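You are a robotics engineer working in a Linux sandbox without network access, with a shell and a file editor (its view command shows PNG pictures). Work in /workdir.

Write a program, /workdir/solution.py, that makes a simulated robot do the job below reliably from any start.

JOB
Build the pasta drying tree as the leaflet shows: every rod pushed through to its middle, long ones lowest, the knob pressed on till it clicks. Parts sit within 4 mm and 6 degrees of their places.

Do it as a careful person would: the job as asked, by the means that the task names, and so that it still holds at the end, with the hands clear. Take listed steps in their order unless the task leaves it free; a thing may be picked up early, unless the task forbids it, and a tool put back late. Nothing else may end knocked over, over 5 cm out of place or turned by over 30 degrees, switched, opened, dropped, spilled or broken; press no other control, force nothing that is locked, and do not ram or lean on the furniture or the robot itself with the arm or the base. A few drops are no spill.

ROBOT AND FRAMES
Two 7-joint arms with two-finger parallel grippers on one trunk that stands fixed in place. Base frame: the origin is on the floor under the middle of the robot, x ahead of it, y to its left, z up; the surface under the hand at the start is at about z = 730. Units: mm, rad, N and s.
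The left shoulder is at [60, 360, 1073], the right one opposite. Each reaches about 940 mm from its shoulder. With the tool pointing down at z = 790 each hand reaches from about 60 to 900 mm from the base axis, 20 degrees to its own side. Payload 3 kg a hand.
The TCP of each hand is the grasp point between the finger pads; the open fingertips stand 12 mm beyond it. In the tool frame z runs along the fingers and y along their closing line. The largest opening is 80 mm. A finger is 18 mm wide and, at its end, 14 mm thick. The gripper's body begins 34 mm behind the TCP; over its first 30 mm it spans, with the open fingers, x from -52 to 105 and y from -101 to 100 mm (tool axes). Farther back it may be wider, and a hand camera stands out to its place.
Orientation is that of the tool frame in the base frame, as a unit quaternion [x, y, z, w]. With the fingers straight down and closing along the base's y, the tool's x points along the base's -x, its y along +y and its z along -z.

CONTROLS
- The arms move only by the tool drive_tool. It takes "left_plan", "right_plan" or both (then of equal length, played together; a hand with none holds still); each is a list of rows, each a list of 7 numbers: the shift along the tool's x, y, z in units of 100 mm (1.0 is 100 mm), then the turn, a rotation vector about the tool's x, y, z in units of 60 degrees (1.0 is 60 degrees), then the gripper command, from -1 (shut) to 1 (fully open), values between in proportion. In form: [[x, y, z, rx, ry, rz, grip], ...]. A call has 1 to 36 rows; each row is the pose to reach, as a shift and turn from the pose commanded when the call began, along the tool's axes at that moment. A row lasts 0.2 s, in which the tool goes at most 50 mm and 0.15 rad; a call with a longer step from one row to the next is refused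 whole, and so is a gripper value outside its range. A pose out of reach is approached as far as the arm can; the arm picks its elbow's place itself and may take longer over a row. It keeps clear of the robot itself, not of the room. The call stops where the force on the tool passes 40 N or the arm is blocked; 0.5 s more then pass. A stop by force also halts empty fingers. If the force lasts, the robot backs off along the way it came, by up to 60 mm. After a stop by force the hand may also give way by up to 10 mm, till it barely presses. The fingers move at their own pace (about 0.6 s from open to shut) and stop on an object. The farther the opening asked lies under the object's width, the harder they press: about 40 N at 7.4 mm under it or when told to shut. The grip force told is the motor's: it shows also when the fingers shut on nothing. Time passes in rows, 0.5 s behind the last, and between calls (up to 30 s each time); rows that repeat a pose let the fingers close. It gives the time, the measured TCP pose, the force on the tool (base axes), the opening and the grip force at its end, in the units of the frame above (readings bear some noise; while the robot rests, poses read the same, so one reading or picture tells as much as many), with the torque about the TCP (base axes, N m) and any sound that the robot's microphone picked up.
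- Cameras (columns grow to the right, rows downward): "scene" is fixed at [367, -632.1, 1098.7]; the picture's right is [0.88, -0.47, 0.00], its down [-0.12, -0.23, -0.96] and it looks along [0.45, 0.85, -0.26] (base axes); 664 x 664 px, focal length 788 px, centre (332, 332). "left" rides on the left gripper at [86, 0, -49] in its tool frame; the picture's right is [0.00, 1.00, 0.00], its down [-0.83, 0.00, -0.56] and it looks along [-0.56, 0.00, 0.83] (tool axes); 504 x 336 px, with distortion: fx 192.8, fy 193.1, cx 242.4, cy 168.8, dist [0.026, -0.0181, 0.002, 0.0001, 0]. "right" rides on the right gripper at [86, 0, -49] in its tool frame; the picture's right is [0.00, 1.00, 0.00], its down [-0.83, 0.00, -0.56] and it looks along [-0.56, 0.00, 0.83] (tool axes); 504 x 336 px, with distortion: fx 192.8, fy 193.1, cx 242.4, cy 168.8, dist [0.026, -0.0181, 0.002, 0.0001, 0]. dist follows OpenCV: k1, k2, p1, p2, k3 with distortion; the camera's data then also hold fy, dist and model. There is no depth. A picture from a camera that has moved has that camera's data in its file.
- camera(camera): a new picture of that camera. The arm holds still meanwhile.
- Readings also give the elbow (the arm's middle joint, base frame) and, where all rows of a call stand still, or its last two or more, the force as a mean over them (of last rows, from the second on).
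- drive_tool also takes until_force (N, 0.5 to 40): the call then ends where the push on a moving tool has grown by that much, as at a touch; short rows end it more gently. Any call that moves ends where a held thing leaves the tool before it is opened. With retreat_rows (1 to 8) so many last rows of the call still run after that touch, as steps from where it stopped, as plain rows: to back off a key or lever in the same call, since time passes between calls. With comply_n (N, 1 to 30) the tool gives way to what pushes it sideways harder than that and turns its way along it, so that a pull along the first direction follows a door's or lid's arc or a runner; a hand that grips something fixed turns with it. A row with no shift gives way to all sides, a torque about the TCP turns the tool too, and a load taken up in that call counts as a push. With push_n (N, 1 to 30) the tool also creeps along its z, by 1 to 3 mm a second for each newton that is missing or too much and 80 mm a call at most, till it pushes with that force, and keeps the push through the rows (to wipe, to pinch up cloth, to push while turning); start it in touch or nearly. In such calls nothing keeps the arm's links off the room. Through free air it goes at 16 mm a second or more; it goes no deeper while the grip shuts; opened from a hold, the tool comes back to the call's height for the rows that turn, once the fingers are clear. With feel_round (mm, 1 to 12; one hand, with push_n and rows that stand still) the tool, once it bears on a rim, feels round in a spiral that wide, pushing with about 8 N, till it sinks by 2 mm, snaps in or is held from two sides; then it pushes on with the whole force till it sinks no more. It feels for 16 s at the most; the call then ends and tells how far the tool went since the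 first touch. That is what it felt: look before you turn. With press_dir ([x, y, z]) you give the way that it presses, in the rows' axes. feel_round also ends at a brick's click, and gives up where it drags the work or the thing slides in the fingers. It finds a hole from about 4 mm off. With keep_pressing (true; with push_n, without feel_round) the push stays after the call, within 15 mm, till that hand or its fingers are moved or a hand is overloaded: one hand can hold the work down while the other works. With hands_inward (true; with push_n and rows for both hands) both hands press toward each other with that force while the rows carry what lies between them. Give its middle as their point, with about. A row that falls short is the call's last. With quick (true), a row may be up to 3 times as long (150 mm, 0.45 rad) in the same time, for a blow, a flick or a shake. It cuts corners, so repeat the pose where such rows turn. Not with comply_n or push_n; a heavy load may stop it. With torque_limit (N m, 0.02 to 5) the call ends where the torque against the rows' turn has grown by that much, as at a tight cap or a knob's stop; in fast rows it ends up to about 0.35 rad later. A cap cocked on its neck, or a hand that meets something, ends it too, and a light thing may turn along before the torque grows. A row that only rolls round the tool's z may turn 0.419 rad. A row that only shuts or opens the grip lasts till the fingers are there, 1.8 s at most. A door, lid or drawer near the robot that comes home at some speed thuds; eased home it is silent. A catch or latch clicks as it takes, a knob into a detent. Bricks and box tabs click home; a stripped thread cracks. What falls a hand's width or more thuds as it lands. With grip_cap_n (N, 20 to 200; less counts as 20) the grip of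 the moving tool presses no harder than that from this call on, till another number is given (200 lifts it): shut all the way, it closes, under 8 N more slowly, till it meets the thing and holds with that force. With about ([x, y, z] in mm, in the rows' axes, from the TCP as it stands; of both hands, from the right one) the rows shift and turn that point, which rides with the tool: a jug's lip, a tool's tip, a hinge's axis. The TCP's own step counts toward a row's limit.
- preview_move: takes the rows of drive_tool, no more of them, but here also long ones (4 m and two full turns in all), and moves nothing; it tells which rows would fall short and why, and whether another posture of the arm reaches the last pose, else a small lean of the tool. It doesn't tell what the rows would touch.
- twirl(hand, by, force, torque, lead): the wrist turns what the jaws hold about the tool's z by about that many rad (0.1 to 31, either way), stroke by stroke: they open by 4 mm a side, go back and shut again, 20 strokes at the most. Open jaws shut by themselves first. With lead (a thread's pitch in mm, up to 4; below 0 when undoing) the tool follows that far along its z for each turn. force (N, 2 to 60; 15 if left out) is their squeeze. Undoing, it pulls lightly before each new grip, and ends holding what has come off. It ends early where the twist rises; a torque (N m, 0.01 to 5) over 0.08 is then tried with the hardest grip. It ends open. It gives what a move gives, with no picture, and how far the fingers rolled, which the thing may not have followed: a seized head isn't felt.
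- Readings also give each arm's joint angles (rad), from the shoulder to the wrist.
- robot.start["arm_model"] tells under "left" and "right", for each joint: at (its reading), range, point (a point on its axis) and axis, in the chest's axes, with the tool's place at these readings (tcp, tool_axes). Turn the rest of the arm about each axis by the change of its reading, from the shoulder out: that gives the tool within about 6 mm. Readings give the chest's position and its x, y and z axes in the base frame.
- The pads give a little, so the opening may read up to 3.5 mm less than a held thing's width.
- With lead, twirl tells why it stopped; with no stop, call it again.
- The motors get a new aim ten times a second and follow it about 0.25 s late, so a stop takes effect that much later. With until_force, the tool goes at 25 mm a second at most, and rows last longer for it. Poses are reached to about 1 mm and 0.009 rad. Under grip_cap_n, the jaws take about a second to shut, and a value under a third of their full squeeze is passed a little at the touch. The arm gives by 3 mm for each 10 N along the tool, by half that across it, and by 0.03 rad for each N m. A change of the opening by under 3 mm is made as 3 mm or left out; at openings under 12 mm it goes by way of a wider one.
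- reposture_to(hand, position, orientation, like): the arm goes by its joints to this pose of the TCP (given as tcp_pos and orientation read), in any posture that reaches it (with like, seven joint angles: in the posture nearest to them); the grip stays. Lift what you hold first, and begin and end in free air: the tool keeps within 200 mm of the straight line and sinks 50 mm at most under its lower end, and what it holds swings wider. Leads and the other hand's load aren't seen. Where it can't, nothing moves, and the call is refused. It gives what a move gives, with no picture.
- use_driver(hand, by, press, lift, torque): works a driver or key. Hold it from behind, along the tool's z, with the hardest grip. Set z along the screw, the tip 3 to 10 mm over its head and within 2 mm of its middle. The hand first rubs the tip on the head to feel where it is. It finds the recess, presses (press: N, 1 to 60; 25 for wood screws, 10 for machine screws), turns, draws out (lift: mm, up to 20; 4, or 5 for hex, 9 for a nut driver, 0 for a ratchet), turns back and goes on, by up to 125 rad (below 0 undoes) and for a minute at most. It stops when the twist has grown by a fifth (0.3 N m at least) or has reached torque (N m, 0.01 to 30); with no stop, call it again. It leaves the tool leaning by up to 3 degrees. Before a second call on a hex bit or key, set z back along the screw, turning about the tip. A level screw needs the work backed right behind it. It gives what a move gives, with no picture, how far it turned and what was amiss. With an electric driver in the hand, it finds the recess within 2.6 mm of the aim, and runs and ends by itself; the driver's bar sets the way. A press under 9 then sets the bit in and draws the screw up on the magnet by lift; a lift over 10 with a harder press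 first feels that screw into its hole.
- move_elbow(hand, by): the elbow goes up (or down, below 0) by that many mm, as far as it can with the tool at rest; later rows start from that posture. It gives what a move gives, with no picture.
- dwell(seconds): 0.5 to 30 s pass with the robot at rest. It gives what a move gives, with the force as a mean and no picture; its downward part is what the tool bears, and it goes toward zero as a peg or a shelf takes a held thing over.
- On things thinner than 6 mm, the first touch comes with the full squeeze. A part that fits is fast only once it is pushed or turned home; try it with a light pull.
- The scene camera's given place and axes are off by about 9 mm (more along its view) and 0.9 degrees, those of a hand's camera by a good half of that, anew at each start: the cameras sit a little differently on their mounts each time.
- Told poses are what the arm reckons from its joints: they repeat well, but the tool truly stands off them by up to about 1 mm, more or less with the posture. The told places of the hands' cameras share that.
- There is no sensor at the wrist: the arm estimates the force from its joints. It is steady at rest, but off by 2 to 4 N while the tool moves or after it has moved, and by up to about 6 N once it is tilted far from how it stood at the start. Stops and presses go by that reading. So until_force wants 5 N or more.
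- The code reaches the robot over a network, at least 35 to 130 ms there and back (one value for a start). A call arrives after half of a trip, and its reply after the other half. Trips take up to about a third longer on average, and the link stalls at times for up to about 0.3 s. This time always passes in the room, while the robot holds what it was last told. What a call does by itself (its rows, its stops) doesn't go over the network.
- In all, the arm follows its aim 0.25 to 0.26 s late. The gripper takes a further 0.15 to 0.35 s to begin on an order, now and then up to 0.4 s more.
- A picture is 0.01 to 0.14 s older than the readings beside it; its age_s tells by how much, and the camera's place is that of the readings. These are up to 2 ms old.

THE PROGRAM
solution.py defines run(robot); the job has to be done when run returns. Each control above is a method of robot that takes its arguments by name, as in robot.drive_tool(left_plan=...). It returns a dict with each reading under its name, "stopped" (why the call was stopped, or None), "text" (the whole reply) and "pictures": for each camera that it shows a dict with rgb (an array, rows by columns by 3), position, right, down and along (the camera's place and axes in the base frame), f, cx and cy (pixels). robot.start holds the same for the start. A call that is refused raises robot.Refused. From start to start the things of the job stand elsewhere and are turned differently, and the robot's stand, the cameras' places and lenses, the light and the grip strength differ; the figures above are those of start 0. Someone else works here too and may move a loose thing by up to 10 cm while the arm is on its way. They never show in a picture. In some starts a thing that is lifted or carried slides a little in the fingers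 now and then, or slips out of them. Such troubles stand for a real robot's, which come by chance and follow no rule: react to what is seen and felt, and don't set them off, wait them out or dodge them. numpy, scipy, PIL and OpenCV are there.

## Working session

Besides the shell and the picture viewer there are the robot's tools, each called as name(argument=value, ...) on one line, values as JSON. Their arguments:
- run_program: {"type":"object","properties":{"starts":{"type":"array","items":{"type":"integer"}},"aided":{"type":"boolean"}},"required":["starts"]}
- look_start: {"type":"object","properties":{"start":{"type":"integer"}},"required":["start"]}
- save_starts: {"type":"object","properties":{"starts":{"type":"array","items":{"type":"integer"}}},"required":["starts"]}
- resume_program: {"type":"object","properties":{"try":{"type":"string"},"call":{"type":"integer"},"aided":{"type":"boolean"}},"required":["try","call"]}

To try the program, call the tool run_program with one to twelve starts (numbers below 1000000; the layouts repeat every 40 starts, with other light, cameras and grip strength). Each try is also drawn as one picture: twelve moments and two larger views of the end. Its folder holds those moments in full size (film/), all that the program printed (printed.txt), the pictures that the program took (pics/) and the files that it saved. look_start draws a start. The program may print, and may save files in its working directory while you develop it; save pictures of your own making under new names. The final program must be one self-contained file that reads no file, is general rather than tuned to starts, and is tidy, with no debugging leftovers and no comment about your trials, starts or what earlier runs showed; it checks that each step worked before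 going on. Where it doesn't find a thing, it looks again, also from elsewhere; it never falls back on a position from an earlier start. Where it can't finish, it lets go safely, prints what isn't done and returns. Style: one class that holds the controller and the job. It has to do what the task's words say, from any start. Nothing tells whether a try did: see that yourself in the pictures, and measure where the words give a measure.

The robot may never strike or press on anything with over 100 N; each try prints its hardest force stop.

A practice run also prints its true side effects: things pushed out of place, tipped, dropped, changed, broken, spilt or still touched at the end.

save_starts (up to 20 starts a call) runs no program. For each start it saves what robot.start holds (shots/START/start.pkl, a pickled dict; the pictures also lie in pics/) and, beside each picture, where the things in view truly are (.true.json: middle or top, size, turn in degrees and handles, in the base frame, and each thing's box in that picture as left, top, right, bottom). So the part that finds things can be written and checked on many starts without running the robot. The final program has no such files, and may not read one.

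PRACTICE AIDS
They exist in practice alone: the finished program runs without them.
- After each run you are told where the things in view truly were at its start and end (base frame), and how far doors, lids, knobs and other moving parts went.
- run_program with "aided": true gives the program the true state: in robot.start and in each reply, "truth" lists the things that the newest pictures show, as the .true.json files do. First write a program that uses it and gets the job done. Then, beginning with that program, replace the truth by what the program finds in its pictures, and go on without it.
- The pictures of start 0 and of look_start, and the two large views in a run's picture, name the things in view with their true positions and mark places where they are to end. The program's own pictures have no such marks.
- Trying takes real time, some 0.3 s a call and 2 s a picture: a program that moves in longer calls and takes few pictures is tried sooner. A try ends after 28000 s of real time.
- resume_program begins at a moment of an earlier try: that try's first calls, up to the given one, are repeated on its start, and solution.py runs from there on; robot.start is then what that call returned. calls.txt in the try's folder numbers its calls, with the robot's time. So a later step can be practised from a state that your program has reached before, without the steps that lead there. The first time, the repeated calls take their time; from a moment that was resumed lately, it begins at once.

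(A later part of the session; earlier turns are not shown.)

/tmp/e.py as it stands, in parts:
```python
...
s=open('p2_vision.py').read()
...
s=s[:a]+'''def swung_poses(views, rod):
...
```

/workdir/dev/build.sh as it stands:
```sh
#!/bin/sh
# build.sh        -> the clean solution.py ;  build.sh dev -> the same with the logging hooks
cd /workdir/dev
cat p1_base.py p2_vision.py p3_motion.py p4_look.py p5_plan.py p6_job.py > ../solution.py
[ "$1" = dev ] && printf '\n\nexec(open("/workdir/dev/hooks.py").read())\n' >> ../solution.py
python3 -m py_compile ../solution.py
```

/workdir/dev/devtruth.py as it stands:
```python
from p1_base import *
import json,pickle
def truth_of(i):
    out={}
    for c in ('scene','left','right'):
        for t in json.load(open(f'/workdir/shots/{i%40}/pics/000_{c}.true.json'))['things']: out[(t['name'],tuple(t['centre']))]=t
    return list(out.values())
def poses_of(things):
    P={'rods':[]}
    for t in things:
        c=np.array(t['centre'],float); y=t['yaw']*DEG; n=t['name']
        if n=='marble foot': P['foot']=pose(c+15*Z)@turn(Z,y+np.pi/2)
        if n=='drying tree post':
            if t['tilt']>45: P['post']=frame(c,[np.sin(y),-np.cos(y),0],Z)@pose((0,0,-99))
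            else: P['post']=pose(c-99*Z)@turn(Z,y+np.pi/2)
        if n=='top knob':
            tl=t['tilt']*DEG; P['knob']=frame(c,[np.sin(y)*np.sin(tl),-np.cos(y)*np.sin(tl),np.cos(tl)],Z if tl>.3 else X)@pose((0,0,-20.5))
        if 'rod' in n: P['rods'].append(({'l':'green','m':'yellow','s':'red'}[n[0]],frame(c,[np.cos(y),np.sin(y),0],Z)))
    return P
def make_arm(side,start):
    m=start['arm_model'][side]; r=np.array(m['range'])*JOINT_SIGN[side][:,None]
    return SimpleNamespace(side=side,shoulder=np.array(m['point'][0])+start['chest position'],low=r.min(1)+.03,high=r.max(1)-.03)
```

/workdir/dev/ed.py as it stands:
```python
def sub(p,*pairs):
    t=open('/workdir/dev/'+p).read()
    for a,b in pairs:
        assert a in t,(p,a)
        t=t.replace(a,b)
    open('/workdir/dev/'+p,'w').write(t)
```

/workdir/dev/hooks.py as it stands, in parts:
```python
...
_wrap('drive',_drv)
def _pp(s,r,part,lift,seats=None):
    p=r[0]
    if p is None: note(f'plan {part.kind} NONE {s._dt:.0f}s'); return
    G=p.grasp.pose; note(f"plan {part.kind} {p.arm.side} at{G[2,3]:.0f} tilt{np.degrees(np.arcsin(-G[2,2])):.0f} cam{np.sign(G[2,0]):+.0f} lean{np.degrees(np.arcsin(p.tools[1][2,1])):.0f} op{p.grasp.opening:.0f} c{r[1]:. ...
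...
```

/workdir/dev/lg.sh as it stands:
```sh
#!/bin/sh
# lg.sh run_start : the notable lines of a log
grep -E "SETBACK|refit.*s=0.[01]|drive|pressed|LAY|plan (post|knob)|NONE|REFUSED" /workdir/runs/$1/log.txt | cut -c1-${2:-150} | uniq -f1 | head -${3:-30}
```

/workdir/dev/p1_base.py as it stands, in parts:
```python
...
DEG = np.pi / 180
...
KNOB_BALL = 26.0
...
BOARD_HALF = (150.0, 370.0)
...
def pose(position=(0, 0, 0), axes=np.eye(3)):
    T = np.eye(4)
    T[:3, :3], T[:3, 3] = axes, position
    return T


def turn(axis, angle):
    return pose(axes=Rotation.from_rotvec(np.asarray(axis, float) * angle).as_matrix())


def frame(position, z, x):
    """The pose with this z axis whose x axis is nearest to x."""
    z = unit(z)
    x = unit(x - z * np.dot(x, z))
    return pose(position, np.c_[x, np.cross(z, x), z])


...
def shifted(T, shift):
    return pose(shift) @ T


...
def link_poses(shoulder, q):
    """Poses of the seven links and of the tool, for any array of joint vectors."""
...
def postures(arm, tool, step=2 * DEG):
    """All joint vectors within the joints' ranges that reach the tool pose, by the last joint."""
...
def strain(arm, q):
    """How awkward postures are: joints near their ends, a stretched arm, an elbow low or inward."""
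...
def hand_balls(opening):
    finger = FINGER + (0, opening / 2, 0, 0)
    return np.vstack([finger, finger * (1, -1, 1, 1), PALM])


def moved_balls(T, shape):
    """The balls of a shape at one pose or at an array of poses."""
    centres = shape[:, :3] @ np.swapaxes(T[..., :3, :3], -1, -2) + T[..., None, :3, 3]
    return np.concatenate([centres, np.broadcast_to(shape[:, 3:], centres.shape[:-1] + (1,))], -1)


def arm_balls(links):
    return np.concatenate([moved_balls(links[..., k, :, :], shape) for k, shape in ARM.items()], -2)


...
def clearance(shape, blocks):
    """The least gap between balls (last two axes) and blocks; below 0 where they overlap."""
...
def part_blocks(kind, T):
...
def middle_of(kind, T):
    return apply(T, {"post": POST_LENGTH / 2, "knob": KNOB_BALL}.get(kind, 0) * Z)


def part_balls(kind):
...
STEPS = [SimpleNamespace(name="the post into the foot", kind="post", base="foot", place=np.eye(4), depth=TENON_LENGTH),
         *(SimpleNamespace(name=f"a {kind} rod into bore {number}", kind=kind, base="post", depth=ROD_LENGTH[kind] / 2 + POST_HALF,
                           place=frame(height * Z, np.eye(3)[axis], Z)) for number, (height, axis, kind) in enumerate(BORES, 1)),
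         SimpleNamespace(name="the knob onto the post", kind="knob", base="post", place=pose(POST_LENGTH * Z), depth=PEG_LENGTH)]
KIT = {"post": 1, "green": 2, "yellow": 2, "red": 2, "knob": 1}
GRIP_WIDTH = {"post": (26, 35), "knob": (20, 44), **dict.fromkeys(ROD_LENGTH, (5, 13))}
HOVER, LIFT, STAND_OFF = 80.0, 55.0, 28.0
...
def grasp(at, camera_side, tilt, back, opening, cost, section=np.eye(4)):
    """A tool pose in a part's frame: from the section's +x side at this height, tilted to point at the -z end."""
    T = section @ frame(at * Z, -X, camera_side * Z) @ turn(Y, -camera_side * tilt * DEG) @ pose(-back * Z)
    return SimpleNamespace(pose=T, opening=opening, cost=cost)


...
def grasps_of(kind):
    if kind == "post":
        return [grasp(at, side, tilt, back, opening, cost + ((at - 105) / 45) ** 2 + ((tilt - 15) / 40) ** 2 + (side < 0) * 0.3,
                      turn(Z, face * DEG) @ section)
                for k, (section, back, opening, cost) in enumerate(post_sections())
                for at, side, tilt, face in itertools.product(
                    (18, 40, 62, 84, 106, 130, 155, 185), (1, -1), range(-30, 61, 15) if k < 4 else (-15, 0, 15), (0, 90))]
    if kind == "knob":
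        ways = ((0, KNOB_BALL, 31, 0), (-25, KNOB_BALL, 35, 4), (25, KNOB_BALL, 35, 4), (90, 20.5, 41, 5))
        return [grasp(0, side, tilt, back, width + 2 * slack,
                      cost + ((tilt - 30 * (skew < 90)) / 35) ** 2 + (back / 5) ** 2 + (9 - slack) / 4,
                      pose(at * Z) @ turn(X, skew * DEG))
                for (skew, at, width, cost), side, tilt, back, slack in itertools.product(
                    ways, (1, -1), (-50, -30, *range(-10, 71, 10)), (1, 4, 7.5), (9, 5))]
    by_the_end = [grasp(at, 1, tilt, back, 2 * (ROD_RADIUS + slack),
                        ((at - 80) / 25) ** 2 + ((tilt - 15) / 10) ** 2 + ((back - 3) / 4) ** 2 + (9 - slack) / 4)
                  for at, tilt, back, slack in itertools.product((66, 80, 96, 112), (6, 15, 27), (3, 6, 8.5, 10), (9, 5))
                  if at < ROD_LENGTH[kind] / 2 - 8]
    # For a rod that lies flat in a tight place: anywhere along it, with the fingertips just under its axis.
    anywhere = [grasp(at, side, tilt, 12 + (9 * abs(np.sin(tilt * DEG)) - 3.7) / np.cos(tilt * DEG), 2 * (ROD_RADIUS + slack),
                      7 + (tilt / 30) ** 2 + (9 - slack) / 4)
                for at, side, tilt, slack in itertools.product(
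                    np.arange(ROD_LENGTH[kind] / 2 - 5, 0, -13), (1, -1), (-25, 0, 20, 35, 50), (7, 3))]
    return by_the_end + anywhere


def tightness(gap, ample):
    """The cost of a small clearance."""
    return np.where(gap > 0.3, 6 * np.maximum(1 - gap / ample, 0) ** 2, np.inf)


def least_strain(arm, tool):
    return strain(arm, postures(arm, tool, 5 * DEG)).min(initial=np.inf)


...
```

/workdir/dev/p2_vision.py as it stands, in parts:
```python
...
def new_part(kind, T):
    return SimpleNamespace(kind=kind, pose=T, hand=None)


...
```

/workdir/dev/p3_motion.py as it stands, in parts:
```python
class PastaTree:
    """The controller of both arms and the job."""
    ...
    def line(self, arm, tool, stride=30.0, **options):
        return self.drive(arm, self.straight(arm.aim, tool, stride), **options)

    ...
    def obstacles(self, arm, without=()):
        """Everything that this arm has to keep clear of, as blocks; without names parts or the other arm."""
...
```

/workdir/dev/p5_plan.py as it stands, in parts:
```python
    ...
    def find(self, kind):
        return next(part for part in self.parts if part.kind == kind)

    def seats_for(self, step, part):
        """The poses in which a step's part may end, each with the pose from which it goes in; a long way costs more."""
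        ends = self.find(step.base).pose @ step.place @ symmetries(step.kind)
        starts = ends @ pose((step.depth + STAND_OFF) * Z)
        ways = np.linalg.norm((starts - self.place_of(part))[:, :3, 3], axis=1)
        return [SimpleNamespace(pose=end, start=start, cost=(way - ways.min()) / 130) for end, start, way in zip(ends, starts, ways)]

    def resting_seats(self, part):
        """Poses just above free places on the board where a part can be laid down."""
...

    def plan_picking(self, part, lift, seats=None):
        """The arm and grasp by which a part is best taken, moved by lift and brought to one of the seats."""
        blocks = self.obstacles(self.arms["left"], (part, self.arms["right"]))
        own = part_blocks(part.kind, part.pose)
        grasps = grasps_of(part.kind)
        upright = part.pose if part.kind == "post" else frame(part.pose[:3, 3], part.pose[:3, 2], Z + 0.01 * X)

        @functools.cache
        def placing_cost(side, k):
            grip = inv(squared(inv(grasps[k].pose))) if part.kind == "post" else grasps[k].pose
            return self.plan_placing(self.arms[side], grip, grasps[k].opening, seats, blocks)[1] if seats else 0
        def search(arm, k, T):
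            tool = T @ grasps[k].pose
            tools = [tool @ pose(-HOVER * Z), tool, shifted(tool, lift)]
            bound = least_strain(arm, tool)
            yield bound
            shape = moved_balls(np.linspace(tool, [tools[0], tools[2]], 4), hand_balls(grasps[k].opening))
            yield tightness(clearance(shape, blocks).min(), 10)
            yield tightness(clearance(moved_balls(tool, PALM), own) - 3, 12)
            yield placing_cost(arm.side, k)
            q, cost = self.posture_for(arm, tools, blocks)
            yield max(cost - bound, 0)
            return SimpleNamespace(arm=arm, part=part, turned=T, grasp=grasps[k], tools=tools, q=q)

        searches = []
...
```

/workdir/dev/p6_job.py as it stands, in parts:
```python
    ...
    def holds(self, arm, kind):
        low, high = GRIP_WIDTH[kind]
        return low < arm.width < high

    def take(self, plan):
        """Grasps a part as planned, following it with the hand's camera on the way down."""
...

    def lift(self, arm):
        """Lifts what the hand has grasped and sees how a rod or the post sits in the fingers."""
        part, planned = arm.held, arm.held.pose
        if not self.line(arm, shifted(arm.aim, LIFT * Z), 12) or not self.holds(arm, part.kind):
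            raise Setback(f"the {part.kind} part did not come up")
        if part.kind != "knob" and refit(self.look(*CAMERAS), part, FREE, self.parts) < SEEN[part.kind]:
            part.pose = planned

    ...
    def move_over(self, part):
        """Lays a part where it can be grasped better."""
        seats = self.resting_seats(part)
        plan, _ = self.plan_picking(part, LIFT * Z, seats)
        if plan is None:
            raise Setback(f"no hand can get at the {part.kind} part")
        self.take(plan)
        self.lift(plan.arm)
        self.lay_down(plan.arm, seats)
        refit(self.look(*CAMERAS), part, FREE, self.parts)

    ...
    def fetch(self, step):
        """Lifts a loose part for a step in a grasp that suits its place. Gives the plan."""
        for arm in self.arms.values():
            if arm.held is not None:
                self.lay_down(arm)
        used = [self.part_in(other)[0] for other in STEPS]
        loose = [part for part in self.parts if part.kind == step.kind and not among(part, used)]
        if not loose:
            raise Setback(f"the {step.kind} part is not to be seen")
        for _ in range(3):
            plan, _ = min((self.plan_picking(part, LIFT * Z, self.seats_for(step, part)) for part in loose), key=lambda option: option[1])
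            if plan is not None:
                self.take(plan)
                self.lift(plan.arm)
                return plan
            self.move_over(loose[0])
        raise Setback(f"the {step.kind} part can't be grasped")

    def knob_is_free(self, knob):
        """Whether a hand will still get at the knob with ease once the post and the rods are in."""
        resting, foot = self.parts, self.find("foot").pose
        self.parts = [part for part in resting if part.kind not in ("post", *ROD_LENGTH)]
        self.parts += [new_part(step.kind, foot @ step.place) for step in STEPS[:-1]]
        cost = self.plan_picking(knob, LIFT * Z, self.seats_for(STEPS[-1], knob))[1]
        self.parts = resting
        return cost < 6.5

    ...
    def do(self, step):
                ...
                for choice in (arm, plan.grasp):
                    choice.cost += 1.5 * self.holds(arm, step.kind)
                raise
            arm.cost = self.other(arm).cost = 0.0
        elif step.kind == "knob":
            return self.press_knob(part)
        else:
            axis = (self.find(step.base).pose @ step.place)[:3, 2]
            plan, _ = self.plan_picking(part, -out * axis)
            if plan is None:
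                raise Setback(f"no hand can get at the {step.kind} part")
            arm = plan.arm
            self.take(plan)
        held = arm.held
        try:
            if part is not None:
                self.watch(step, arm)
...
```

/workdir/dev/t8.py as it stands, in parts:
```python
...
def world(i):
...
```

```bash
cd /workdir/dev; cat t18.py; echo ------; cat t35.py; echo -----; cat rd.py; echo ----; sed -n '395,440p' ../runs/034_start213/calls.txt | cut -c1-170
```

```text
from rd import *
from t8 import world,describe
import t8
for i in eval(sys.argv[1]):
    w=world(i); s=PastaTree(w.robot); s.parts=w.parts
    k=[p for p in s.parts if p.kind=='knob']; 
    if not k: print(i,'no knob'); continue
    k=k[0]; t=time.time(); log=[]
    f=s.plan_picking
    def g(*a):
        r=f(*a); log.append(r); return r
    s.plan_picking=g
    free=s.knob_is_free(k); txt=f'{i} c{log[-1][1]:.1f} {log[-1][0] and describe(log[-1][0])} {time.time()-t:.0f}s'
    if not free:
        p,c=f(k,LIFT*Z,s.resting_seats(k)); txt+=f' RELOC c{c:.1f} {p and describe(p)} skew{p and np.degrees(np.arcsin(p.grasp.pose[2,1])):.0f} {time.time()-t:.0f}s'
    post=[p for p in s.parts if p.kind=='post']
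    if post: t=time.time(); p,c=f(post[0],LIFT*Z,s.seats_for(STEPS[0],post[0])); txt+=f' | post c{c:.1f} {p and describe(p)} {time.time()-t:.0f}s'
    print(txt,flush=True)
------
from rd import *
import t26
s,V=at('033_start133',51,0); p=s.arms['right'].held; T=p.pose
t=time.time(); print(refit(V,p,FREE,s.parts),step_of(p.pose@inv(T)),time.time()-t)
s,V=at('033_start133',90,0); rod=[p for p in s.parts if p.kind=='red' and p.pose[2,3]<800][0]
for seats in (s.seats_for(STEPS[6],rod),s.resting_seats(rod)):
    t=time.time(); p,c=s.plan_picking(rod,LIFT*Z,seats); print(c,time.time()-t,p and (p.arm.side,p.tools[1]))
t=time.time(); s,V=t26.offline('/workdir/runs/033_start125'); t26.report(125,s,V,time.time()-t); print(support(V,s.find('post'),s.parts))
-----
"""Offline access to a run's dump: s,views = at(run,index[,state_index])"""
import sys,pickle,time,glob,functools as _f; sys.path.insert(0,'/workdir/dev')
exec(''.join(open(f'/workdir/dev/{f}.py').read() for f in ('p1_base','p2_vision','p3_motion','p4_look','p5_plan','p6_job')))
_v=open('/workdir/dev/vis.py').read(); exec(_v[_v.index('def overlay'):])
np.set_printoptions(precision=2,suppress=True,linewidth=200)
@_f.lru_cache(2)
def load(run): return pickle.load(open(glob.glob(f'/workdir/runs/{run}*/dump.pkl')[0],'rb'))
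def at(run,n,later=0):
    start,dump=load(run); s=PastaTree(SimpleNamespace(start=start)); pics,st=dump[n]; st2=dump[min(n+later,len(dump)-1)][1]
    for k,(T,g) in st2['cams'].items(): s.cameras[k].pose=T; s.cameras[k].gain=g
    for k,a in s.arms.items(): a.tool,a.q,a.width,a.opening,a.aim=st['arms'][k]
    for k,T,h in st2['parts']:
        p=new_part(k,T); s.parts.append(p)
        if h: p.hand=s.arms[h]; p.hand.held=p
    if s.parts: s.near_edge=s.parts[0].pose[0,3]-150
    return s,s.views_of(pics)
if __name__=='__main__':
    # rd.py run later n n n ... -> dev/v/m.png
    ims=[]
    for n in sys.argv[3:]:
        s,V=at(sys.argv[1],int(n),int(sys.argv[2]))
        for v in V:
            im=overlay(v,[p for p in s.parts if p.kind not in('board','leaflet')],2,scenery=s.parts,screens=True); cv2.putText(im,n,(5,25),0,.9,(255,255,0),2); ims.append(im)
    sheet('m',ims,2,(780,520))
----
395 467.9 s reposture_to
396 468.0 s camera
397 471.8 s reposture_to
398 473.6 s reposture_to
399 473.7 s camera
400 473.8 s camera
401 505.0 s drive_tool
402 507.4 s reposture_to
403 507.5 s camera
404 507.6 s camera
405 507.7 s camera
406 510.2 s drive_tool
407 510.3 s camera
408 510.4 s camera
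409 510.5 s camera
410 513.1 s drive_tool
411 515.0 s drive_tool
412 516.6 s drive_tool
413 516.7 s camera
414 516.8 s camera
415 516.8 s camera
416 521.1 s reposture_to
417 524.9 s reposture_to
418 526.2 s reposture_to
419 526.3 s camera
420 526.4 s camera
421 526.5 s camera
422 531.2 s drive_tool
423 531.4 s camera
424 531.4 s camera
425 531.5 s camera
426 533.0 s drive_tool
427 533.1 s camera
428 533.2 s camera
429 533.3 s camera
430 534.8 s drive_tool
431 534.9 s camera
432 535.0 s camera
433 535.0 s camera
434 537.1 s drive_tool
435 539.0 s drive_tool
436 539.1 s camera
437 539.2 s camera
438 539.3 s camera
439 567.0 s drive_tool
440 568.4 s drive_tool
```

```bash
cd /workdir/dev; cat t8.py; echo ----; sed -n '440,470p' ../runs/034_start213/calls.txt | cut -c1-170 | tr '\n' ';'; ls ../runs/034_start213/pics | wc -l;  ls ../runs/034_start213/pics | tail -80 | grep png | tr '\n' ' '
```

```text
import sys,pickle,time,glob; sys.path.insert(0,'/workdir/dev')
exec(''.join(open(f'/workdir/dev/{f}.py').read() for f in ('p1_base','p2_vision','p3_motion','p4_look','p5_plan')))
from devtruth import truth_of
np.set_printoptions(precision=2,suppress=True,linewidth=200)
def world(i):
    start=pickle.load(open(f'/workdir/shots/{i}/start.pkl','rb'))
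    s=PastaTree(SimpleNamespace(start=start)); d=glob.glob(f'/workdir/runs/01[78]_start{40+i}')
    if d: s.parts=[new_part(k,T) for k,T in pickle.load(open(d[0]+'/survey.pkl','rb'))[2]]; return s
    th=truth_of(i); P={}
    for t in th:
        c=np.array(t['centre'],float); y=t['yaw']*DEG; n=t['name']
        if n=='marble foot': F=pose(c+15*Z)@turn(Z,y+np.pi/2); s.parts=[new_part('board',F@pose((0,-10,-30))),new_part('foot',F),new_part('leaflet',F@pose((225,-50,-42)))]+s.parts
        if n=='drying tree post': s.parts.append(new_part('post',frame(c,[np.sin(y),-np.cos(y),0],Z)@pose((0,0,-99)) if t['tilt']>45 else pose(c-99*Z)@turn(Z,y)))
        if n=='top knob': s.parts.append(new_part('knob',frame(c,[np.cos(y),np.sin(y),-.085],Z)@pose((0,0,-20.5))))
        if 'rod' in n: s.parts.append(new_part({'l':'green','m':'yellow','s':'red'}[n[0]],frame(c,[np.cos(y),np.sin(y),0],Z)))
    return s
def describe(p):
    G=p.grasp.pose; t=p.tools[1]
    return f"{p.arm.side[0]} at{G[2,3]:.0f} tilt{np.degrees(np.arcsin(-G[2,2])):.0f} cam{np.sign(G[2,0]):+.0f} lean{np.degrees(np.arcsin(t[2,1])):.0f} back{-(G[:3,2]@(G[:3,3]*(1,1,0)))/(1-G[2,2]**2):.0f} q4 {follow(p.arm,p.q,PastaTree.straight(*p.tools[:2]))[-1][3]:.2f}"
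if __name__=='__main__':
  which=[int(x) for x in sys.argv[2].split(',')]
  for i in eval(sys.argv[1]):
    s=world(i); used=[]; out=[]
    for n,step in enumerate(STEPS):
        c=[p for p in s.parts if p.kind==step.kind and not among(p,used)]
        if not c: out.append('missing'); break
        part=c[0]; used.append(part)
        if n in which:
            t=time.time(); seats=s.seats_for(step,part); plan,cost=s.plan_picking(part,LIFT*Z,seats)
            if plan is None or cost>9:
                t1=time.time()-t; rs=s.resting_seats(part); t2=time.time()-t; p2,c2=s.plan_picking(part,LIFT*Z,rs)
                out.append(f'{n}: RELOC {p2 and describe(p2)} c{c2:.1f} {t1:.0f}/{t2:.0f}/{time.time()-t:.0f}s')
            if plan is None: pass
            else:
                pl,c2=s.plan_placing(plan.arm,plan.grasp.pose,plan.grasp.opening,seats,s.obstacles(plan.arm,(part,s.other(plan.arm))))
                z=pl.tools[1][:3,2]
                out.append(f'{n}: {describe(plan)} >az{np.degrees(np.arctan2(z[1],z[0])):.0f} dn{np.degrees(np.arcsin(-z[2])):.0f} c{cost:.1f}/{c2:.1f} {time.time()-t:.0f}s')
        part.pose=s.find(step.base).pose@step.place
    print(i,' | '.join(out),flush=True)
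----
440 568.4 s drive_tool;441 570.3 s drive_tool;442 571.3 s drive_tool;443 572.7 s drive_tool;444 574.5 s drive_tool;445 577.1 s reposture_to;446 579.4 s reposture_to;447 581.7 s reposture_to;448 583.9 s reposture_to;449 586.3 s reposture_to;450 587.9 s reposture_to;451 588.0 s camera;452 591.5 s reposture_to;453 594.4 s reposture_to;454 594.5 s camera;455 598.2 s reposture_to;456 601.0 s reposture_to;457 601.1 s camera;458 604.7 s reposture_to;459 606.9 s reposture_to;460 607.0 s camera;461 610.3 s reposture_to;462 610.4 s camera;463 612.7 s reposture_to;464 612.8 s camera;465 612.9 s camera;466 643.9 s drive_tool;467 645.3 s drive_tool;468 647.1 s drive_tool;469 648.9 s drive_tool;470 650.3 s drive_tool;580
478_left.png 481_right.png 483_right.png 485_right.png 486_scene.png 499_left.png 503_left.png 506_left.png 510_right.png 512_right.png 514_right.png 515_scene.png 528_left.png 532_left.png 535_left.png 538_right.png 540_right.png 544_right.png 545_scene.png 557_left.png 561_left.png 564_left.png 567_right.png 571_right.png 574_right.png 575_scene.png 588_left.png 592_left.png 595_left.png 598_right.png 600_right.png 603_right.png 604_scene.png 616_left.png 621_left.png 624_left.png 627_right.png 629_right.png 632_right.png 633_scene.png 
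```

```bash
cd /workdir/dev; ./build.sh dev
```

```text
(no output)
```

run_program(starts=[213], aided=true)

```text
start 213: the program ran to its end; ended at 606 s after 509 calls; force stops 0; side effects: none; picture: runs/035_start213/film.png
truly, at the start (base frame, mm): marble foot middle [760.0, 182.0, 757.0], turned -88.0 degrees; drying tree post middle [853.0, 413.0, 758.0], turned 26.0 degrees; long drying rod middle [768.0, -93.0, 759.0], turned 2.0 degrees; long drying rod middle [765.0, 27.0, 759.0], turned 2.0 degrees; medium drying rod middle [771.0, -173.0, 759.0], turned 2.0 degrees; medium drying rod middle [767.0, -53.0, 759.0], turned 2.0 degrees; short drying rod middle [766.0, -13.0, 759.0], turned 2.0 degrees; short drying rod middle [770.0, -133.0, 759.0], turned 2.0 degrees; top knob middle [716.0, 345.0, 757.0], turned 119.0 degrees; black work board middle [760.0, 172.0, 746.0], turned -88.0 degrees
truly, at the end (base frame, mm): marble foot middle [760.0, 182.0, 757.0], turned -88.0 degrees; drying tree post middle [760.0, 182.0, 871.0], turned 92.0 degrees; long drying rod middle [760.0, 182.0, 873.0], turned 2.0 degrees; long drying rod middle [760.0, 181.0, 851.0], turned 92.0 degrees; medium drying rod middle [759.0, 181.0, 895.0], turned 92.0 degrees; medium drying rod middle [760.0, 182.0, 917.0], turned 2.0 degrees; short drying rod middle [760.0, 182.0, 961.0], turned 2.0 degrees; short drying rod middle [760.0, 180.0, 939.0], turned 92.0 degrees; top knob middle [760.0, 182.0, 1003.0], turned 103.0 degrees
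Setback: the post part has been moved; looking again.
The drying tree is built.
```

```bash
cd /workdir/dev; awk '{printf "%s:%s%s ",$1,$2,substr($4,1,1)}' ../runs/034_start213/calls.txt | cut -c1-1900; echo; ./lg.sh 035_start213 170; cat mont.py
```

```text
1:3.7r 2:3.8c 3:7.2r 4:10.1r 5:10.2c 6:12.3r 7:14.0r 8:15.9r 9:16.0c 10:19.1r 11:21.9r 12:21.9c 13:25.1r 14:25.2c 15:27.8r 16:30.5r 17:30.6c 18:30.7c 19:58.8d 20:61.6r 21:64.1r 22:66.6r 23:68.7r 24:68.8c 25:68.9c 26:69.0c 27:72.3d 28:72.4c 29:72.5c 30:72.6c 31:76.0d 32:77.4d 33:79.0d 34:79.1c 35:79.2c 36:79.3c 37:84.4r 38:86.4r 39:88.3r 40:90.3r 41:93.4r 42:95.9r 43:98.4r 44:98.5c 45:98.5c 46:98.6c 47:102.0d 48:102.1c 49:102.2c 50:102.3c 51:103.3d 52:103.3c 53:103.4c 54:103.5c 55:105.2d 56:105.3c 57:105.4c 58:105.5c 59:124.0d 60:124.1c 61:124.2c 62:124.3c 63:126.3d 64:128.1d 65:128.2c 66:128.3c 67:128.4c 68:131.0d 69:133.4r 70:135.9r 71:139.1r 72:142.1r 73:142.1c 74:142.2c 75:142.3c 76:144.8d 77:144.8c 78:144.9c 79:145.0c 80:147.4d 81:148.8d 82:150.4d 83:150.5c 84:150.6c 85:150.7c 86:154.6r 87:155.8r 88:158.6r 89:160.6r 90:162.7r 91:162.7c 92:162.8c 93:162.9c 94:165.3d 95:165.4c 96:165.5c 97:165.6c 98:167.1d 99:167.2c 100:167.3c 101:167.4c 102:170.2d 103:170.2c 104:170.3c 105:170.4c 106:173.3d 107:173.4c 108:173.5c 109:173.6c 110:175.9d 111:176.0c 112:176.1c 113:176.2c 114:177.6d 115:179.6d 116:179.7c 117:179.8c 118:179.9c 119:181.4d 120:184.2r 121:184.3c 122:184.4c 123:184.5c 124:187.2d 125:187.2c 126:187.3c 127:187.4c 128:190.0d 129:191.6d 130:193.2d 131:193.3c 132:193.4c 133:193.5c 134:196.8r 135:198.6r 136:200.4r 137:202.4r 138:203.5r 139:204.9r 140:207.7r 141:209.7r 142:209.8c 143:209.9c 144:210.0c 145:213.0d 146:213.1c 147:213.2c 148:213.3c 149:214.8d 150:214.9c 151:215.0c 152:215.1c 153:218.0d 154:218.1c 155:218.2c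 156:218.3c 157:221.2d 158:221.2c 159:221.3c 160:221.4c 161:223.9d 162:224.0c 163:224.1c 164:224.2c 165:225.9d 166:227.7d 167:227.8c 168:227.9c 169:228.0c 170:229.9d 171:231.9r 172:232.0c 173:232.1c 174:232.2c 175:234.7d 176:234.8c 177:234.9c 178:235.0c 179:237.6d 180:239.1d 181:240.7d 182:240.7c 183:240.8c 184:240.9c 185:244.3r 186:246.5r 187:249.3r 

  31.5 plan knob left at27 tilt10 cam+1 lean-1 op41 c5.3 3s at [712.9 350.4 761.1]
  31.5 plan post left at104 tilt-15 cam+1 lean-1 op42 c4.9 2s at [855.1 408.2 765.2]
  73.2 SETBACK the post part has been moved ['do', 'fetch', 'take']
 122.6 plan knob left at26 tilt-0 cam+1 lean-0 op41 c8.5 8s at [716.7 352.  758. ]
 122.6 plan knob left at26 tilt-0 cam+1 lean-0 op41 c8.4 9s at [716.5 352.3 760.9]
 165.2 LAY DOWN
 171.1  drive left False stopped in row 7 (left hand): the force on the tool changed by as much as was asked; the c [] F [ 0.2 -0.6  0.1] left 3.9 w 29.6 []
 174.4 plan knob left at27 tilt10 cam+1 lean0 op49 c2.6 1s at [635.8 466.9 761.1]
 174.4 plan post left at84 tilt-0 cam+1 lean-1 op50 c3.1 1s at [820.7 450.3 765.2]
 217.9  drive left False stopped in row 3 (left hand): the force on the tool changed by as much as was asked; the c [] F [ 0.8 -1.8 -2.2] left 4.3 w 31.9 []
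 223.4  drive left False stopped in row 2 (left hand): it sank and bears again, or is held from two sides; the comm [] F [ 0.2 -2.5 -2.5] left 20.5 w 31.9 []
 503.4 plan knob left at27 tilt10 cam+1 lean0 op49 c2.6 1s at [635.8 466.9 761.1]
 544.9  drive left True None ['heard: snap'] F [-1.3 -0.3 21.3] left 9.7 w 29.6 []
import sys,glob,os
from PIL import Image, ImageDraw
def mont(files,out,cols=4,w=504):
    ims=[Image.open(f).convert('RGB') for f in files]
    h=max(int(i.height*w/i.width) for i in ims if i.width!=i.height) if any(i.width!=i.height for i in ims) else w
    rows=(len(ims)+cols-1)//cols
    W=Image.new('RGB',(cols*w,rows*h))
    for k,(i,f) in enumerate(zip(ims,files)):
        s=min(w/i.width,h/i.height)
        i=i.resize((int(i.width*s),int(i.height*s)),Image.BICUBIC)
        ImageDraw.Draw(i).text((3,3),os.path.basename(f),fill=(255,255,0))
        W.paste(i,((k%cols)*w,(k//cols)*h))
    W.save(out)
if __name__=='__main__':
    mont(sys.argv[4:],sys.argv[1],int(sys.argv[2]),int(sys.argv[3]))
```

```bash
cd /workdir/dev; cat > t36.py <<'E'
"""t36.py kind count seed [near]: graspability of a part dropped at random with the tree (partly) built"""
from rd import *
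from t8 import world
def scene(i,kind,rng,near):
    w=world(i); s=PastaTree(w.robot); board,foot,leaf=(next(p for p in w.parts if p.kind==k) for k in('board','foot','leaflet'))
    n=7 if kind=='knob' else 0 if kind=='post' else {'green':2,'yellow':4,'red':6}[kind]
    s.parts=[board,foot,leaf]+[new_part(st.kind,foot.pose@st.place) for st in STEPS[:n]]; s.near_edge=board.pose[0,3]-150
    blocks=[b for p in s.parts for b in part_blocks(p.kind,p.pose)]
    while True:
        xy=rng.uniform((-225,-400),(170,400)) if not near else rng.uniform((-150,-200),(150,200))
        on=(abs(xy)<BOARD_HALF).all(); a=rng.uniform(0,2*np.pi); h={'knob':15.6,'post':16.1}.get(kind,5.05)
        T=board.pose@frame((*xy,h-12*(not on)),(np.cos(a),np.sin(a),-0.085*(kind=='knob')),Z)@pose(-middle_of(kind,np.eye(4)))
        sh=moved_balls(T,part_balls(kind))
        if clearance(sh,blocks[1:])>0 and clearance(sh,blocks[:1])>-2.5: break
    p=new_part(kind,T); s.parts.append(p)
    return s,p,STEPS[n],xy,a
if __name__=='__main__':
  kind=sys.argv[1]; bad=0
  for k in range(int(sys.argv[2])):
    rng=np.random.default_rng(1000*int(sys.argv[3])+k); i=int(rng.integers(40)); s,p,st,xy,a=scene(i,kind,rng,len(sys.argv)>4)
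    t=time.time(); plan,c=s.plan_picking(p,LIFT*Z,s.seats_for(st,p)); how='direct'
    if plan is None: plan,c=s.plan_picking(p,LIFT*Z,s.resting_seats(p)); how='move'
    bad+=plan is None
    print(k,'lay',i,'foot',s.find('foot').pose[:2,3].round(),'at',xy.round(),round(a/DEG),how if plan else 'NONE',f'c{c:.1f} {time.time()-t:.0f}s',flush=True)
  print('bad',bad)
E
(python3 t36.py knob 24 1 near > v/a.txt &  python3 t36.py red 24 1 near > v/b.txt; wait); cat v/a.txt v/b.txt
```

```text
0 lay 8 foot [720. 132.] at [   9. -124.] 101 move c16.4 22s
1 lay 36 foot [727. 211.] at [-145. -125.] 309 direct c1.9 1s
2 lay 24 foot [738.  10.] at [-114.  136.] 145 direct c2.7 1s
3 lay 11 foot [743. 147.] at [ -85. -144.] 255 direct c9.5 13s
4 lay 29 foot [776.  14.] at [-111. -145.] 137 direct c2.7 1s
5 lay 17 foot [724.  63.] at [129. -85.] 230 direct c14.2 6s
6 lay 20 foot [726. -30.] at [ 30. -81.] 86 NONE cinf 18s
7 lay 2 foot [789. 137.] at [95. 57.] 71 NONE cinf 9s
8 lay 14 foot [785. 130.] at [  94. -113.] 354 NONE cinf 5s
9 lay 29 foot [776.  14.] at [98. 44.] 202 NONE cinf 7s
10 lay 27 foot [722.  38.] at [105.  98.] 147 NONE cinf 16s
11 lay 11 foot [743. 147.] at [  19. -115.] 30 NONE cinf 13s
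12 lay 29 foot [776.  14.] at [  84. -105.] 310 direct c20.5 5s
13 lay 5 foot [753.  45.] at [-126.   69.] 161 direct c2.6 1s
14 lay 23 foot [742.  39.] at [   3. -107.] 304 NONE cinf 17s
15 lay 22 foot [733.  86.] at [-141. -141.] 127 direct c2.3 1s
16 lay 25 foot [746. 108.] at [135. 110.] 21 move c8.5 10s
17 lay 39 foot [729.  75.] at [ 96. 189.] 216 direct c3.6 1s
18 lay 35 foot [755. 225.] at [-14. 149.] 293 move c14.8 15s
19 lay 13 foot [760. 182.] at [-86.  82.] 97 direct c11.1 9s
20 lay 34 foot [721. 185.] at [-123.  -26.] 176 direct c3.8 1s
21 lay 6 foot [760. 140.] at [-126.  197.] 41 direct c2.7 1s
22 lay 34 foot [721. 185.] at [126.  36.] 233 NONE cinf 12s
23 lay 10 foot [788. 157.] at [122. 164.] 269 move c19.1 13s
bad 8
0 lay 8 foot [720. 132.] at [145.  68.] 101 direct c15.6 3s
1 lay 36 foot [727. 211.] at [-145. -125.] 309 direct c4.4 1s
2 lay 24 foot [738.  10.] at [-114.  136.] 145 direct c1.6 0s
3 lay 11 foot [743. 147.] at [76. 89.] 123 NONE cinf 7s
4 lay 29 foot [776.  14.] at [  43. -114.] 15 direct c13.5 4s
5 lay 17 foot [724.  63.] at [129. -85.] 230 NONE cinf 6s
6 lay 20 foot [726. -30.] at [-10. 118.] 7 direct c15.4 6s
7 lay 2 foot [789. 137.] at [ 27. 158.] 162 direct c8.2 1s
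8 lay 14 foot [785. 130.] at [  94. -113.] 354 NONE cinf 6s
9 lay 29 foot [776.  14.] at [ 130. -177.] 272 NONE cinf 4s
10 lay 27 foot [722.  38.] at [105.  98.] 147 NONE cinf 8s
11 lay 11 foot [743. 147.] at [-119.  -41.] 151 direct c0.7 0s
12 lay 29 foot [776.  14.] at [-110.  196.] 252 direct c8.2 2s
13 lay 5 foot [753.  45.] at [  64. -104.] 189 direct c15.7 4s
14 lay 23 foot [742.  39.] at [ 26. 159.] 357 direct c8.1 1s
15 lay 22 foot [733.  86.] at [-141. -141.] 127 direct c3.8 1s
16 lay 25 foot [746. 108.] at [ -68. -116.] 32 direct c8.1 2s
17 lay 39 foot [729.  75.] at [ 96. 189.] 216 direct c22.7 5s
18 lay 35 foot [755. 225.] at [-145. -161.] 321 direct c0.7 0s
19 lay 13 foot [760. 182.] at [-86.  82.] 97 direct c8.3 2s
20 lay 34 foot [721. 185.] at [116.  46.] 264 NONE cinf 10s
21 lay 6 foot [760. 140.] at [-126.  197.] 41 direct c0.8 0s
22 lay 34 foot [721. 185.] at [ 86. 165.] 46 NONE cinf 12s
23 lay 10 foot [788. 157.] at [122. 164.] 269 NONE cinf 5s
bad 8
```

```bash
cd /workdir/runs; for d in 02[2-9]_* 03*; do echo "$d: $(grep -h Setback $d/printed.txt | sed 's/Setback: //; s/; looking again.//; s/stopped (.* hand): //; s/; the commanded.*//' | uniq -c | tr -s ' ' | tr '\n' '|' | cut -c1-260)"; done
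```

```text
022_start76:  5 the red part sits oddly in the fingers| 2 the knob part has been moved|
023_start43:  1 the foot or the part for it is not where it should be| 6 no hand can get at the knob part|
023_start44:  1 the foot or the part for it is not where it should be|
023_start54:  6 no hand can get at the knob part|
024_start40:  6 no hand can get at the post part|
024_start43: 
024_start54:  1 the knob part does not go into its hole|
025_start40:  6 the hand did not get down to the post part|
025_start54:  1 the knob part has been moved| 1 the knob part has turned too far in the fingers| 1 the knob part can't be put in with this grasp|
026_start40:  3 the hand did not get down to the post part| 1 the post part has turned too far in the fingers| 1 the post part can't be put in with this grasp| 1 the right arm stopped on its way: the held thing left the tool| 1 the red part is not to be seen|
027_start40: 
028_start57:  1 the post or the part for it is not where it should be| 1 there is no clear way for the left arm| 1 the post or the part for it is not where it should be|
028_start67:  1 the left arm stopped on its way: the held thing left the tool| 1 the knob part has turned too far in the fingers|
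028_start80: 
028_start82:  1 the post or the part for it is not where it should be| 7 the post part is not to be seen|
028_start90: 
028_start94: 
029_start122:  1 the knob part has been moved| 1 the right arm stopped on its way: the held thing left the tool|
029_start131: 
029_start132: 
029_start135: 
029_start139: 
029_start143: 
029_start151:  1 the post part has been moved|
029_start152: 
029_start155:  1 the left arm stopped on its way: the held thing left the tool| 2 the right camera can't get a view|
030_start122: 
031_start131: 
032_start151: 
033_start121: 
033_start125:  1 the post part does not go into its hole| 1 the post part has been moved|
033_start126: 
033_start127:  1 the post part has been moved|
033_start128:  1 the right arm stopped on its way: the held thing left the tool|
033_start129: 
033_start133:  1 the post or the part for it is not where it should be| 8 no hand can get at the red part|
033_start136: 
033_start179: 
033_start195: 
034_start213:  1 the left arm stopped on its way: the held thing left the tool| 7 no hand can get at the knob part|
035_start213:  1 the post part has been moved|
```

```bash
cd /workdir/dev; cat > t37.py <<'E'
"""upper bound: any clear, reachable hand pose round the part"""
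from t36 import *
kind=sys.argv[1]
for k in eval(sys.argv[2]):
    rng=np.random.default_rng(1000+k); i=int(rng.integers(40)); s,p,st,xy,a=scene(i,kind,rng,True)
    blocks=s.obstacles(s.arms['left'],(p,s.arms['right'])); c=middle_of(kind,p.pose); out=[]; n=[0,0,0]
    T=[]
    if kind=='knob':
        for az,tilt,lean,back in itertools.product(range(0,360,15),range(-70,71,10),(-30,-15,0,15,30),(1,7)):
            T.append((pose(c)@turn(Z,az*DEG)@turn(X,np.pi+lean*DEG)@turn(Y,tilt*DEG)@pose(-back*Z),(az,tilt,lean,back),42))
    else:
        up=frame(p.pose[:3,3],p.pose[:3,2],Z)
        for at,side,tilt,lean,back in itertools.product(range(-85,86,10),(1,-1),range(-70,71,10),(-45,-30,-15,0,15,30,45),(8,11,14)):
            if 12-back+9*abs(np.tan(tilt*DEG))>3: T.append((up@turn(Z,lean*DEG)@grasp(at,side,tilt,back,0,0).pose,(at,side,tilt,lean,back),16))
    P=np.array([t[0] for t in T]); gap=np.concatenate([clearance(moved_balls(P[j:j+500],hand_balls(T[0][2])),blocks) for j in range(0,len(P),500)])
    n[0]=(gap>0.3).sum()
    for j in np.flatnonzero(gap>0.3):
        for arm in s.arms.values():
            q=postures(arm,P[j],6*DEG)
            if len(q):
                n[1]+=1; g=clearance(arm_balls(link_poses(arm.shoulder,q)),blocks)
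                if g.max()>12: n[2]+=1; out.append((round(float(strain(arm,q[g>12]).min()),1),arm.side[0],T[j][1],round(float(gap[j]),1)))
    print(k,xy.round(),round(a/DEG),n,sorted(out)[:4],flush=True)
E
(python3 t37.py knob "6,7,8,9,10,11,14,22" > v/a.txt &  python3 t37.py red "3,5,8,9,10,20,22,23" > v/b.txt; wait); cat v/a.txt v/b.txt | sed 's/np.int64//'
```

```text
6 [ 30. -81.] 86 [(4), 4, 4] [(0.1, 'r', (75, 50, 0, 7), 4.7), (0.1, 'r', (90, 50, 0, 1), 2.1), (0.1, 'r', (90, 50, 0, 7), 2.4), (0.1, 'r', (105, 40, 0, 7), 1.0)]
7 [95. 57.] 71 [(29), 0, 0] []
8 [  94. -113.] 354 [(182), 0, 0] []
9 [98. 44.] 202 [(21), 0, 0] []
10 [105.  98.] 147 [(164), 24, 6] [(0.5, 'l', (285, 50, 0, 1), 2.1), (0.5, 'l', (285, 50, 0, 7), 2.4), (2.0, 'l', (270, 40, 0, 7), 5.6), (2.3, 'l', (270, 40, 0, 1), 1.8)]
11 [  19. -115.] 30 [(20), 9, 9] [(0.2, 'r', (60, 40, 0, 7), 0.9), (0.3, 'r', (45, 40, 0, 7), 1.7), (0.3, 'r', (60, 50, 0, 7), 1.0), (0.3, 'r', (90, 40, 0, 7), 0.7)]
14 [   3. -107.] 304 [(0), 0, 0] []
22 [126.  36.] 233 [(95), 13, 0] []
3 [76. 89.] 123 [(4), 0, 0] []
5 [129. -85.] 230 [(149), 7, 2] [(4.9, 'r', (15, 1, 20, 0, 11), 1.1), (5.6, 'r', (15, -1, 20, 0, 11), 1.1)]
8 [  94. -113.] 354 [(214), 0, 0] []
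9 [ 130. -177.] 272 [(211), 0, 0] []
10 [105.  98.] 147 [(112), 39, 0] []
20 [116.  46.] 264 [(70), 34, 0] []
22 [ 86. 165.] 46 [(137), 63, 6] [(1.5, 'l', (-75, 1, 30, 0, 14), 2.6), (1.8, 'l', (-35, 1, 20, 0, 11), 1.1), (2.2, 'l', (-85, 1, 30, 0, 14), 2.6), (2.5, 'l', (-25, -1, 20, 0, 11), 1.0)]
23 [122. 164.] 269 [(181), 0, 0] []
```

```bash
cd /workdir/dev; PYTHONPATH=. python3 - <<'E'
from ed import sub
sub('p5_plan.py',
('''    def plan_picking(self, part, lift, seats=None):
        """The arm and grasp by which a part is best taken, moved by lift and brought to one of the seats."""
''','''    def plan_picking(self, part, seats=None, shift=None):
        """The arm and grasp by which a part is best lifted and brought to one of the seats, or else shifted.

        Under the tree a part is drawn back along the fingers instead of straight up.
        """
'''),
('''            tools = [tool @ pose(-HOVER * Z), tool, shifted(tool, lift)]
            bound = least_strain(arm, tool)
            yield bound
            shape = moved_balls(np.linspace(tool, [tools[0], tools[2]], 4), hand_balls(grasps[k].opening))
            yield tightness(clearance(shape, blocks).min(), 10)
''','''            bound = least_strain(arm, tool)
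            yield bound
            hover = tool @ pose(-HOVER * Z)
            ends = [shifted(tool, LIFT * Z), shifted(hover, 5 * Z)] if seats else [shifted(tool, shift)]
            shape = moved_balls(np.linspace(tool, [hover, *ends], 5), hand_balls(grasps[k].opening))
            gaps = clearance(shape, blocks).min(0)
            costs = tightness(np.minimum(gaps[1:], gaps[0]), 10) + 2 * np.arange(len(ends))
            tools = [hover, tool, ends[costs.argmin()]]
            yield costs.min()
'''))
sub('p6_job.py',
('''    def lift(self, arm):
        """Lifts what the hand has grasped and sees how a rod or the post sits in the fingers."""
        part, planned = arm.held, arm.held.pose
        if not self.line(arm, shifted(arm.aim, LIFT * Z), 12) or not self.holds(arm, part.kind):
''','''    def lift(self, plan):
        """Lifts what the hand has grasped and sees how a rod or the post sits in the fingers."""
        arm, part, planned = plan.arm, plan.part, plan.part.pose
        way = (plan.tools[2] - plan.tools[1])[:3, 3]
        if not self.line(arm, shifted(arm.aim, way), 12) or not self.holds(arm, part.kind):
'''),
('''        plan, _ = self.plan_picking(part, LIFT * Z, seats)''','''        plan, _ = self.plan_picking(part, seats)'''),
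('''        self.take(plan)
        self.lift(plan.arm)
        self.lay_down''','''        self.take(plan)
        self.lift(plan)
        self.lay_down'''),
('''self.plan_picking(part, LIFT * Z, self.seats_for(step, part))''','''self.plan_picking(part, self.seats_for(step, part))'''),
('''                self.lift(plan.arm)''','''                self.lift(plan)'''),
('''self.plan_picking(knob, LIFT * Z, self.seats_for''','''self.plan_picking(knob, self.seats_for'''),
('''self.plan_picking(part, -out * axis)''','''self.plan_picking(part, shift=-out * axis)'''))
sub('p1_base.py',
('''        ways = ((0, KNOB_BALL, 31, 0), (-25, KNOB_BALL, 35, 4), (25, KNOB_BALL, 35, 4), (90, 20.5, 41, 5))
''','''        # How far the jaws are skewed against the knob's axis, where they meet it, its width there, and the cost.
        ways = [(0, KNOB_BALL, 31, 0), (90, 20.5, 41, 5)] + [
            (way * skew, *rest) for way in (1, -1) for skew, *rest in ((25, KNOB_BALL, 35, 4), (45, 19, 42, 8), (67, 20, 43, 7))]
'''),
('''((tilt - 30 * (skew < 90)) / 35)''','''((tilt - 30 * (abs(skew) < 40)) / 35)'''),
('''"knob": (20, 44)''','''"knob": (20, 46)'''))
sub('hooks.py',('def _pp(s,r,part,lift,seats=None):','def _pp(s,r,part,seats=None,shift=None):'))
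E
sed -i 's/,LIFT\*Z,/,/g' t36.py t18.py t8.py
(python3 t36.py knob 24 1 near > v/a.txt &  python3 t36.py red 24 1 near > v/b.txt; wait); grep -vE "c[0-5]\.[0-9] " v/a.txt v/b.txt | cut -d: -f2
```

```text
Still running in the background as job /tmp/bash_jobs.1000/bee7df97d14f (pid 7756).
```

```bash
sleep 60; cd /workdir/dev; grep -vE "c[0-5]\.[0-9] " v/a.txt v/b.txt | cut -d: -f2
```

```text
0 lay 8 foot [720. 132.] at [   9. -124.] 101 move c14.0 74s
3 lay 11 foot [743. 147.] at [ -85. -144.] 255 direct c9.5 25s
5 lay 17 foot [724.  63.] at [129. -85.] 230 direct c13.9 12s
6 lay 20 foot [726. -30.] at [ 30. -81.] 86 move c17.5 71s
7 lay 2 foot [789. 137.] at [95. 57.] 71 NONE cinf 37s
8 lay 14 foot [785. 130.] at [  94. -113.] 354 NONE cinf 13s
9 lay 29 foot [776.  14.] at [98. 44.] 202 NONE cinf 24s
10 lay 27 foot [722.  38.] at [105.  98.] 147 move c20.7 49s
11 lay 11 foot [743. 147.] at [  19. -115.] 30 NONE cinf 53s
12 lay 29 foot [776.  14.] at [  84. -105.] 310 direct c20.5 17s
14 lay 23 foot [742.  39.] at [   3. -107.] 304 move c21.8 67s
16 lay 25 foot [746. 108.] at [135. 110.] 21 move c8.5 22s
18 lay 35 foot [755. 225.] at [-14. 149.] 293 move c13.4 54s
19 lay 13 foot [760. 182.] at [-86.  82.] 97 direct c11.1 23s
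22 lay 34 foot [721. 185.] at [126.  36.] 233 NONE cinf 44s
23 lay 10 foot [788. 157.] at [122. 164.] 269 move c18.9 41s
bad 5
0 lay 8 foot [720. 132.] at [145.  68.] 101 direct c15.6 4s
3 lay 11 foot [743. 147.] at [76. 89.] 123 direct c17.4 5s
4 lay 29 foot [776.  14.] at [  43. -114.] 15 direct c10.7 3s
5 lay 17 foot [724.  63.] at [129. -85.] 230 NONE cinf 8s
6 lay 20 foot [726. -30.] at [-10. 118.] 7 direct c15.4 9s
7 lay 2 foot [789. 137.] at [ 27. 158.] 162 direct c8.2 1s
8 lay 14 foot [785. 130.] at [  94. -113.] 354 NONE cinf 8s
9 lay 29 foot [776.  14.] at [ 130. -177.] 272 NONE cinf 6s
10 lay 27 foot [722.  38.] at [105.  98.] 147 NONE cinf 11s
12 lay 29 foot [776.  14.] at [-110.  196.] 252 direct c8.2 3s
13 lay 5 foot [753.  45.] at [  64. -104.] 189 direct c15.7 6s
14 lay 23 foot [742.  39.] at [ 26. 159.] 357 direct c8.1 2s
16 lay 25 foot [746. 108.] at [ -68. -116.] 32 direct c8.1 3s
17 lay 39 foot [729.  75.] at [ 96. 189.] 216 direct c22.7 6s
19 lay 13 foot [760. 182.] at [-86.  82.] 97 direct c8.3 3s
20 lay 34 foot [721. 185.] at [116.  46.] 264 NONE cinf 13s
22 lay 34 foot [721. 185.] at [ 86. 165.] 46 NONE cinf 15s
23 lay 10 foot [788. 157.] at [122. 164.] 269 NONE cinf 6s
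bad 7
```

```bash
cd /workdir/dev; cat > t38.py <<'E'
from t36 import *
import cProfile,pstats
kind=sys.argv[1]; rng=np.random.default_rng(1000+int(sys.argv[2])); i=int(rng.integers(40)); s,p,st,xy,a=scene(i,kind,rng,True)
pr=cProfile.Profile(); pr.enable(); print(s.plan_picking(p,s.seats_for(st,p))[1]); print(s.plan_picking(p,s.resting_seats(p))[1]); pr.disable()
pstats.Stats(pr).sort_stats('cumtime').print_stats(14)
E
python3 t38.py knob 0 | cut -c1-120 | grep -v "^$"
```

```text
inf
13.968789003734136
         19738100 function calls (19737854 primitive calls) in 86.309 seconds
   Ordered by: cumulative time
   List reduced from 206 to 14 due to restriction <14>
   ncalls  tottime  percall  cumtime  percall filename:lineno(function)
        2    0.184    0.092   85.873   42.937 <string>:1433(plan_picking)
     48/2    0.137    0.003   85.552   42.776 <string>:406(cheapest)
64789/64597    0.045    0.000   85.043    0.001 {built-in method builtins.next}
   106161    0.647    0.000   85.004    0.001 <string>:1448(search)
    24013   17.707    0.001   63.139    0.003 <string>:254(clearance)
  1520248   42.072    0.000   42.072    0.000 {method 'reduce' of 'numpy.ufunc' objects}
   382998    0.157    0.000   29.207    0.000 {method 'max' of 'numpy.ndarray' objects}
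    41900    0.113    0.000   17.646    0.000 <string>:402(least_strain)
    41918    4.678    0.000   12.107    0.000 <string>:161(postures)
    42012    1.347    0.000    5.363    0.000 <string>:204(strain)
    42950    2.008    0.000    3.917    0.000 <string>:140(link_poses)
   510240    3.044    0.000    3.400    0.000 <string>:129(spin)
```

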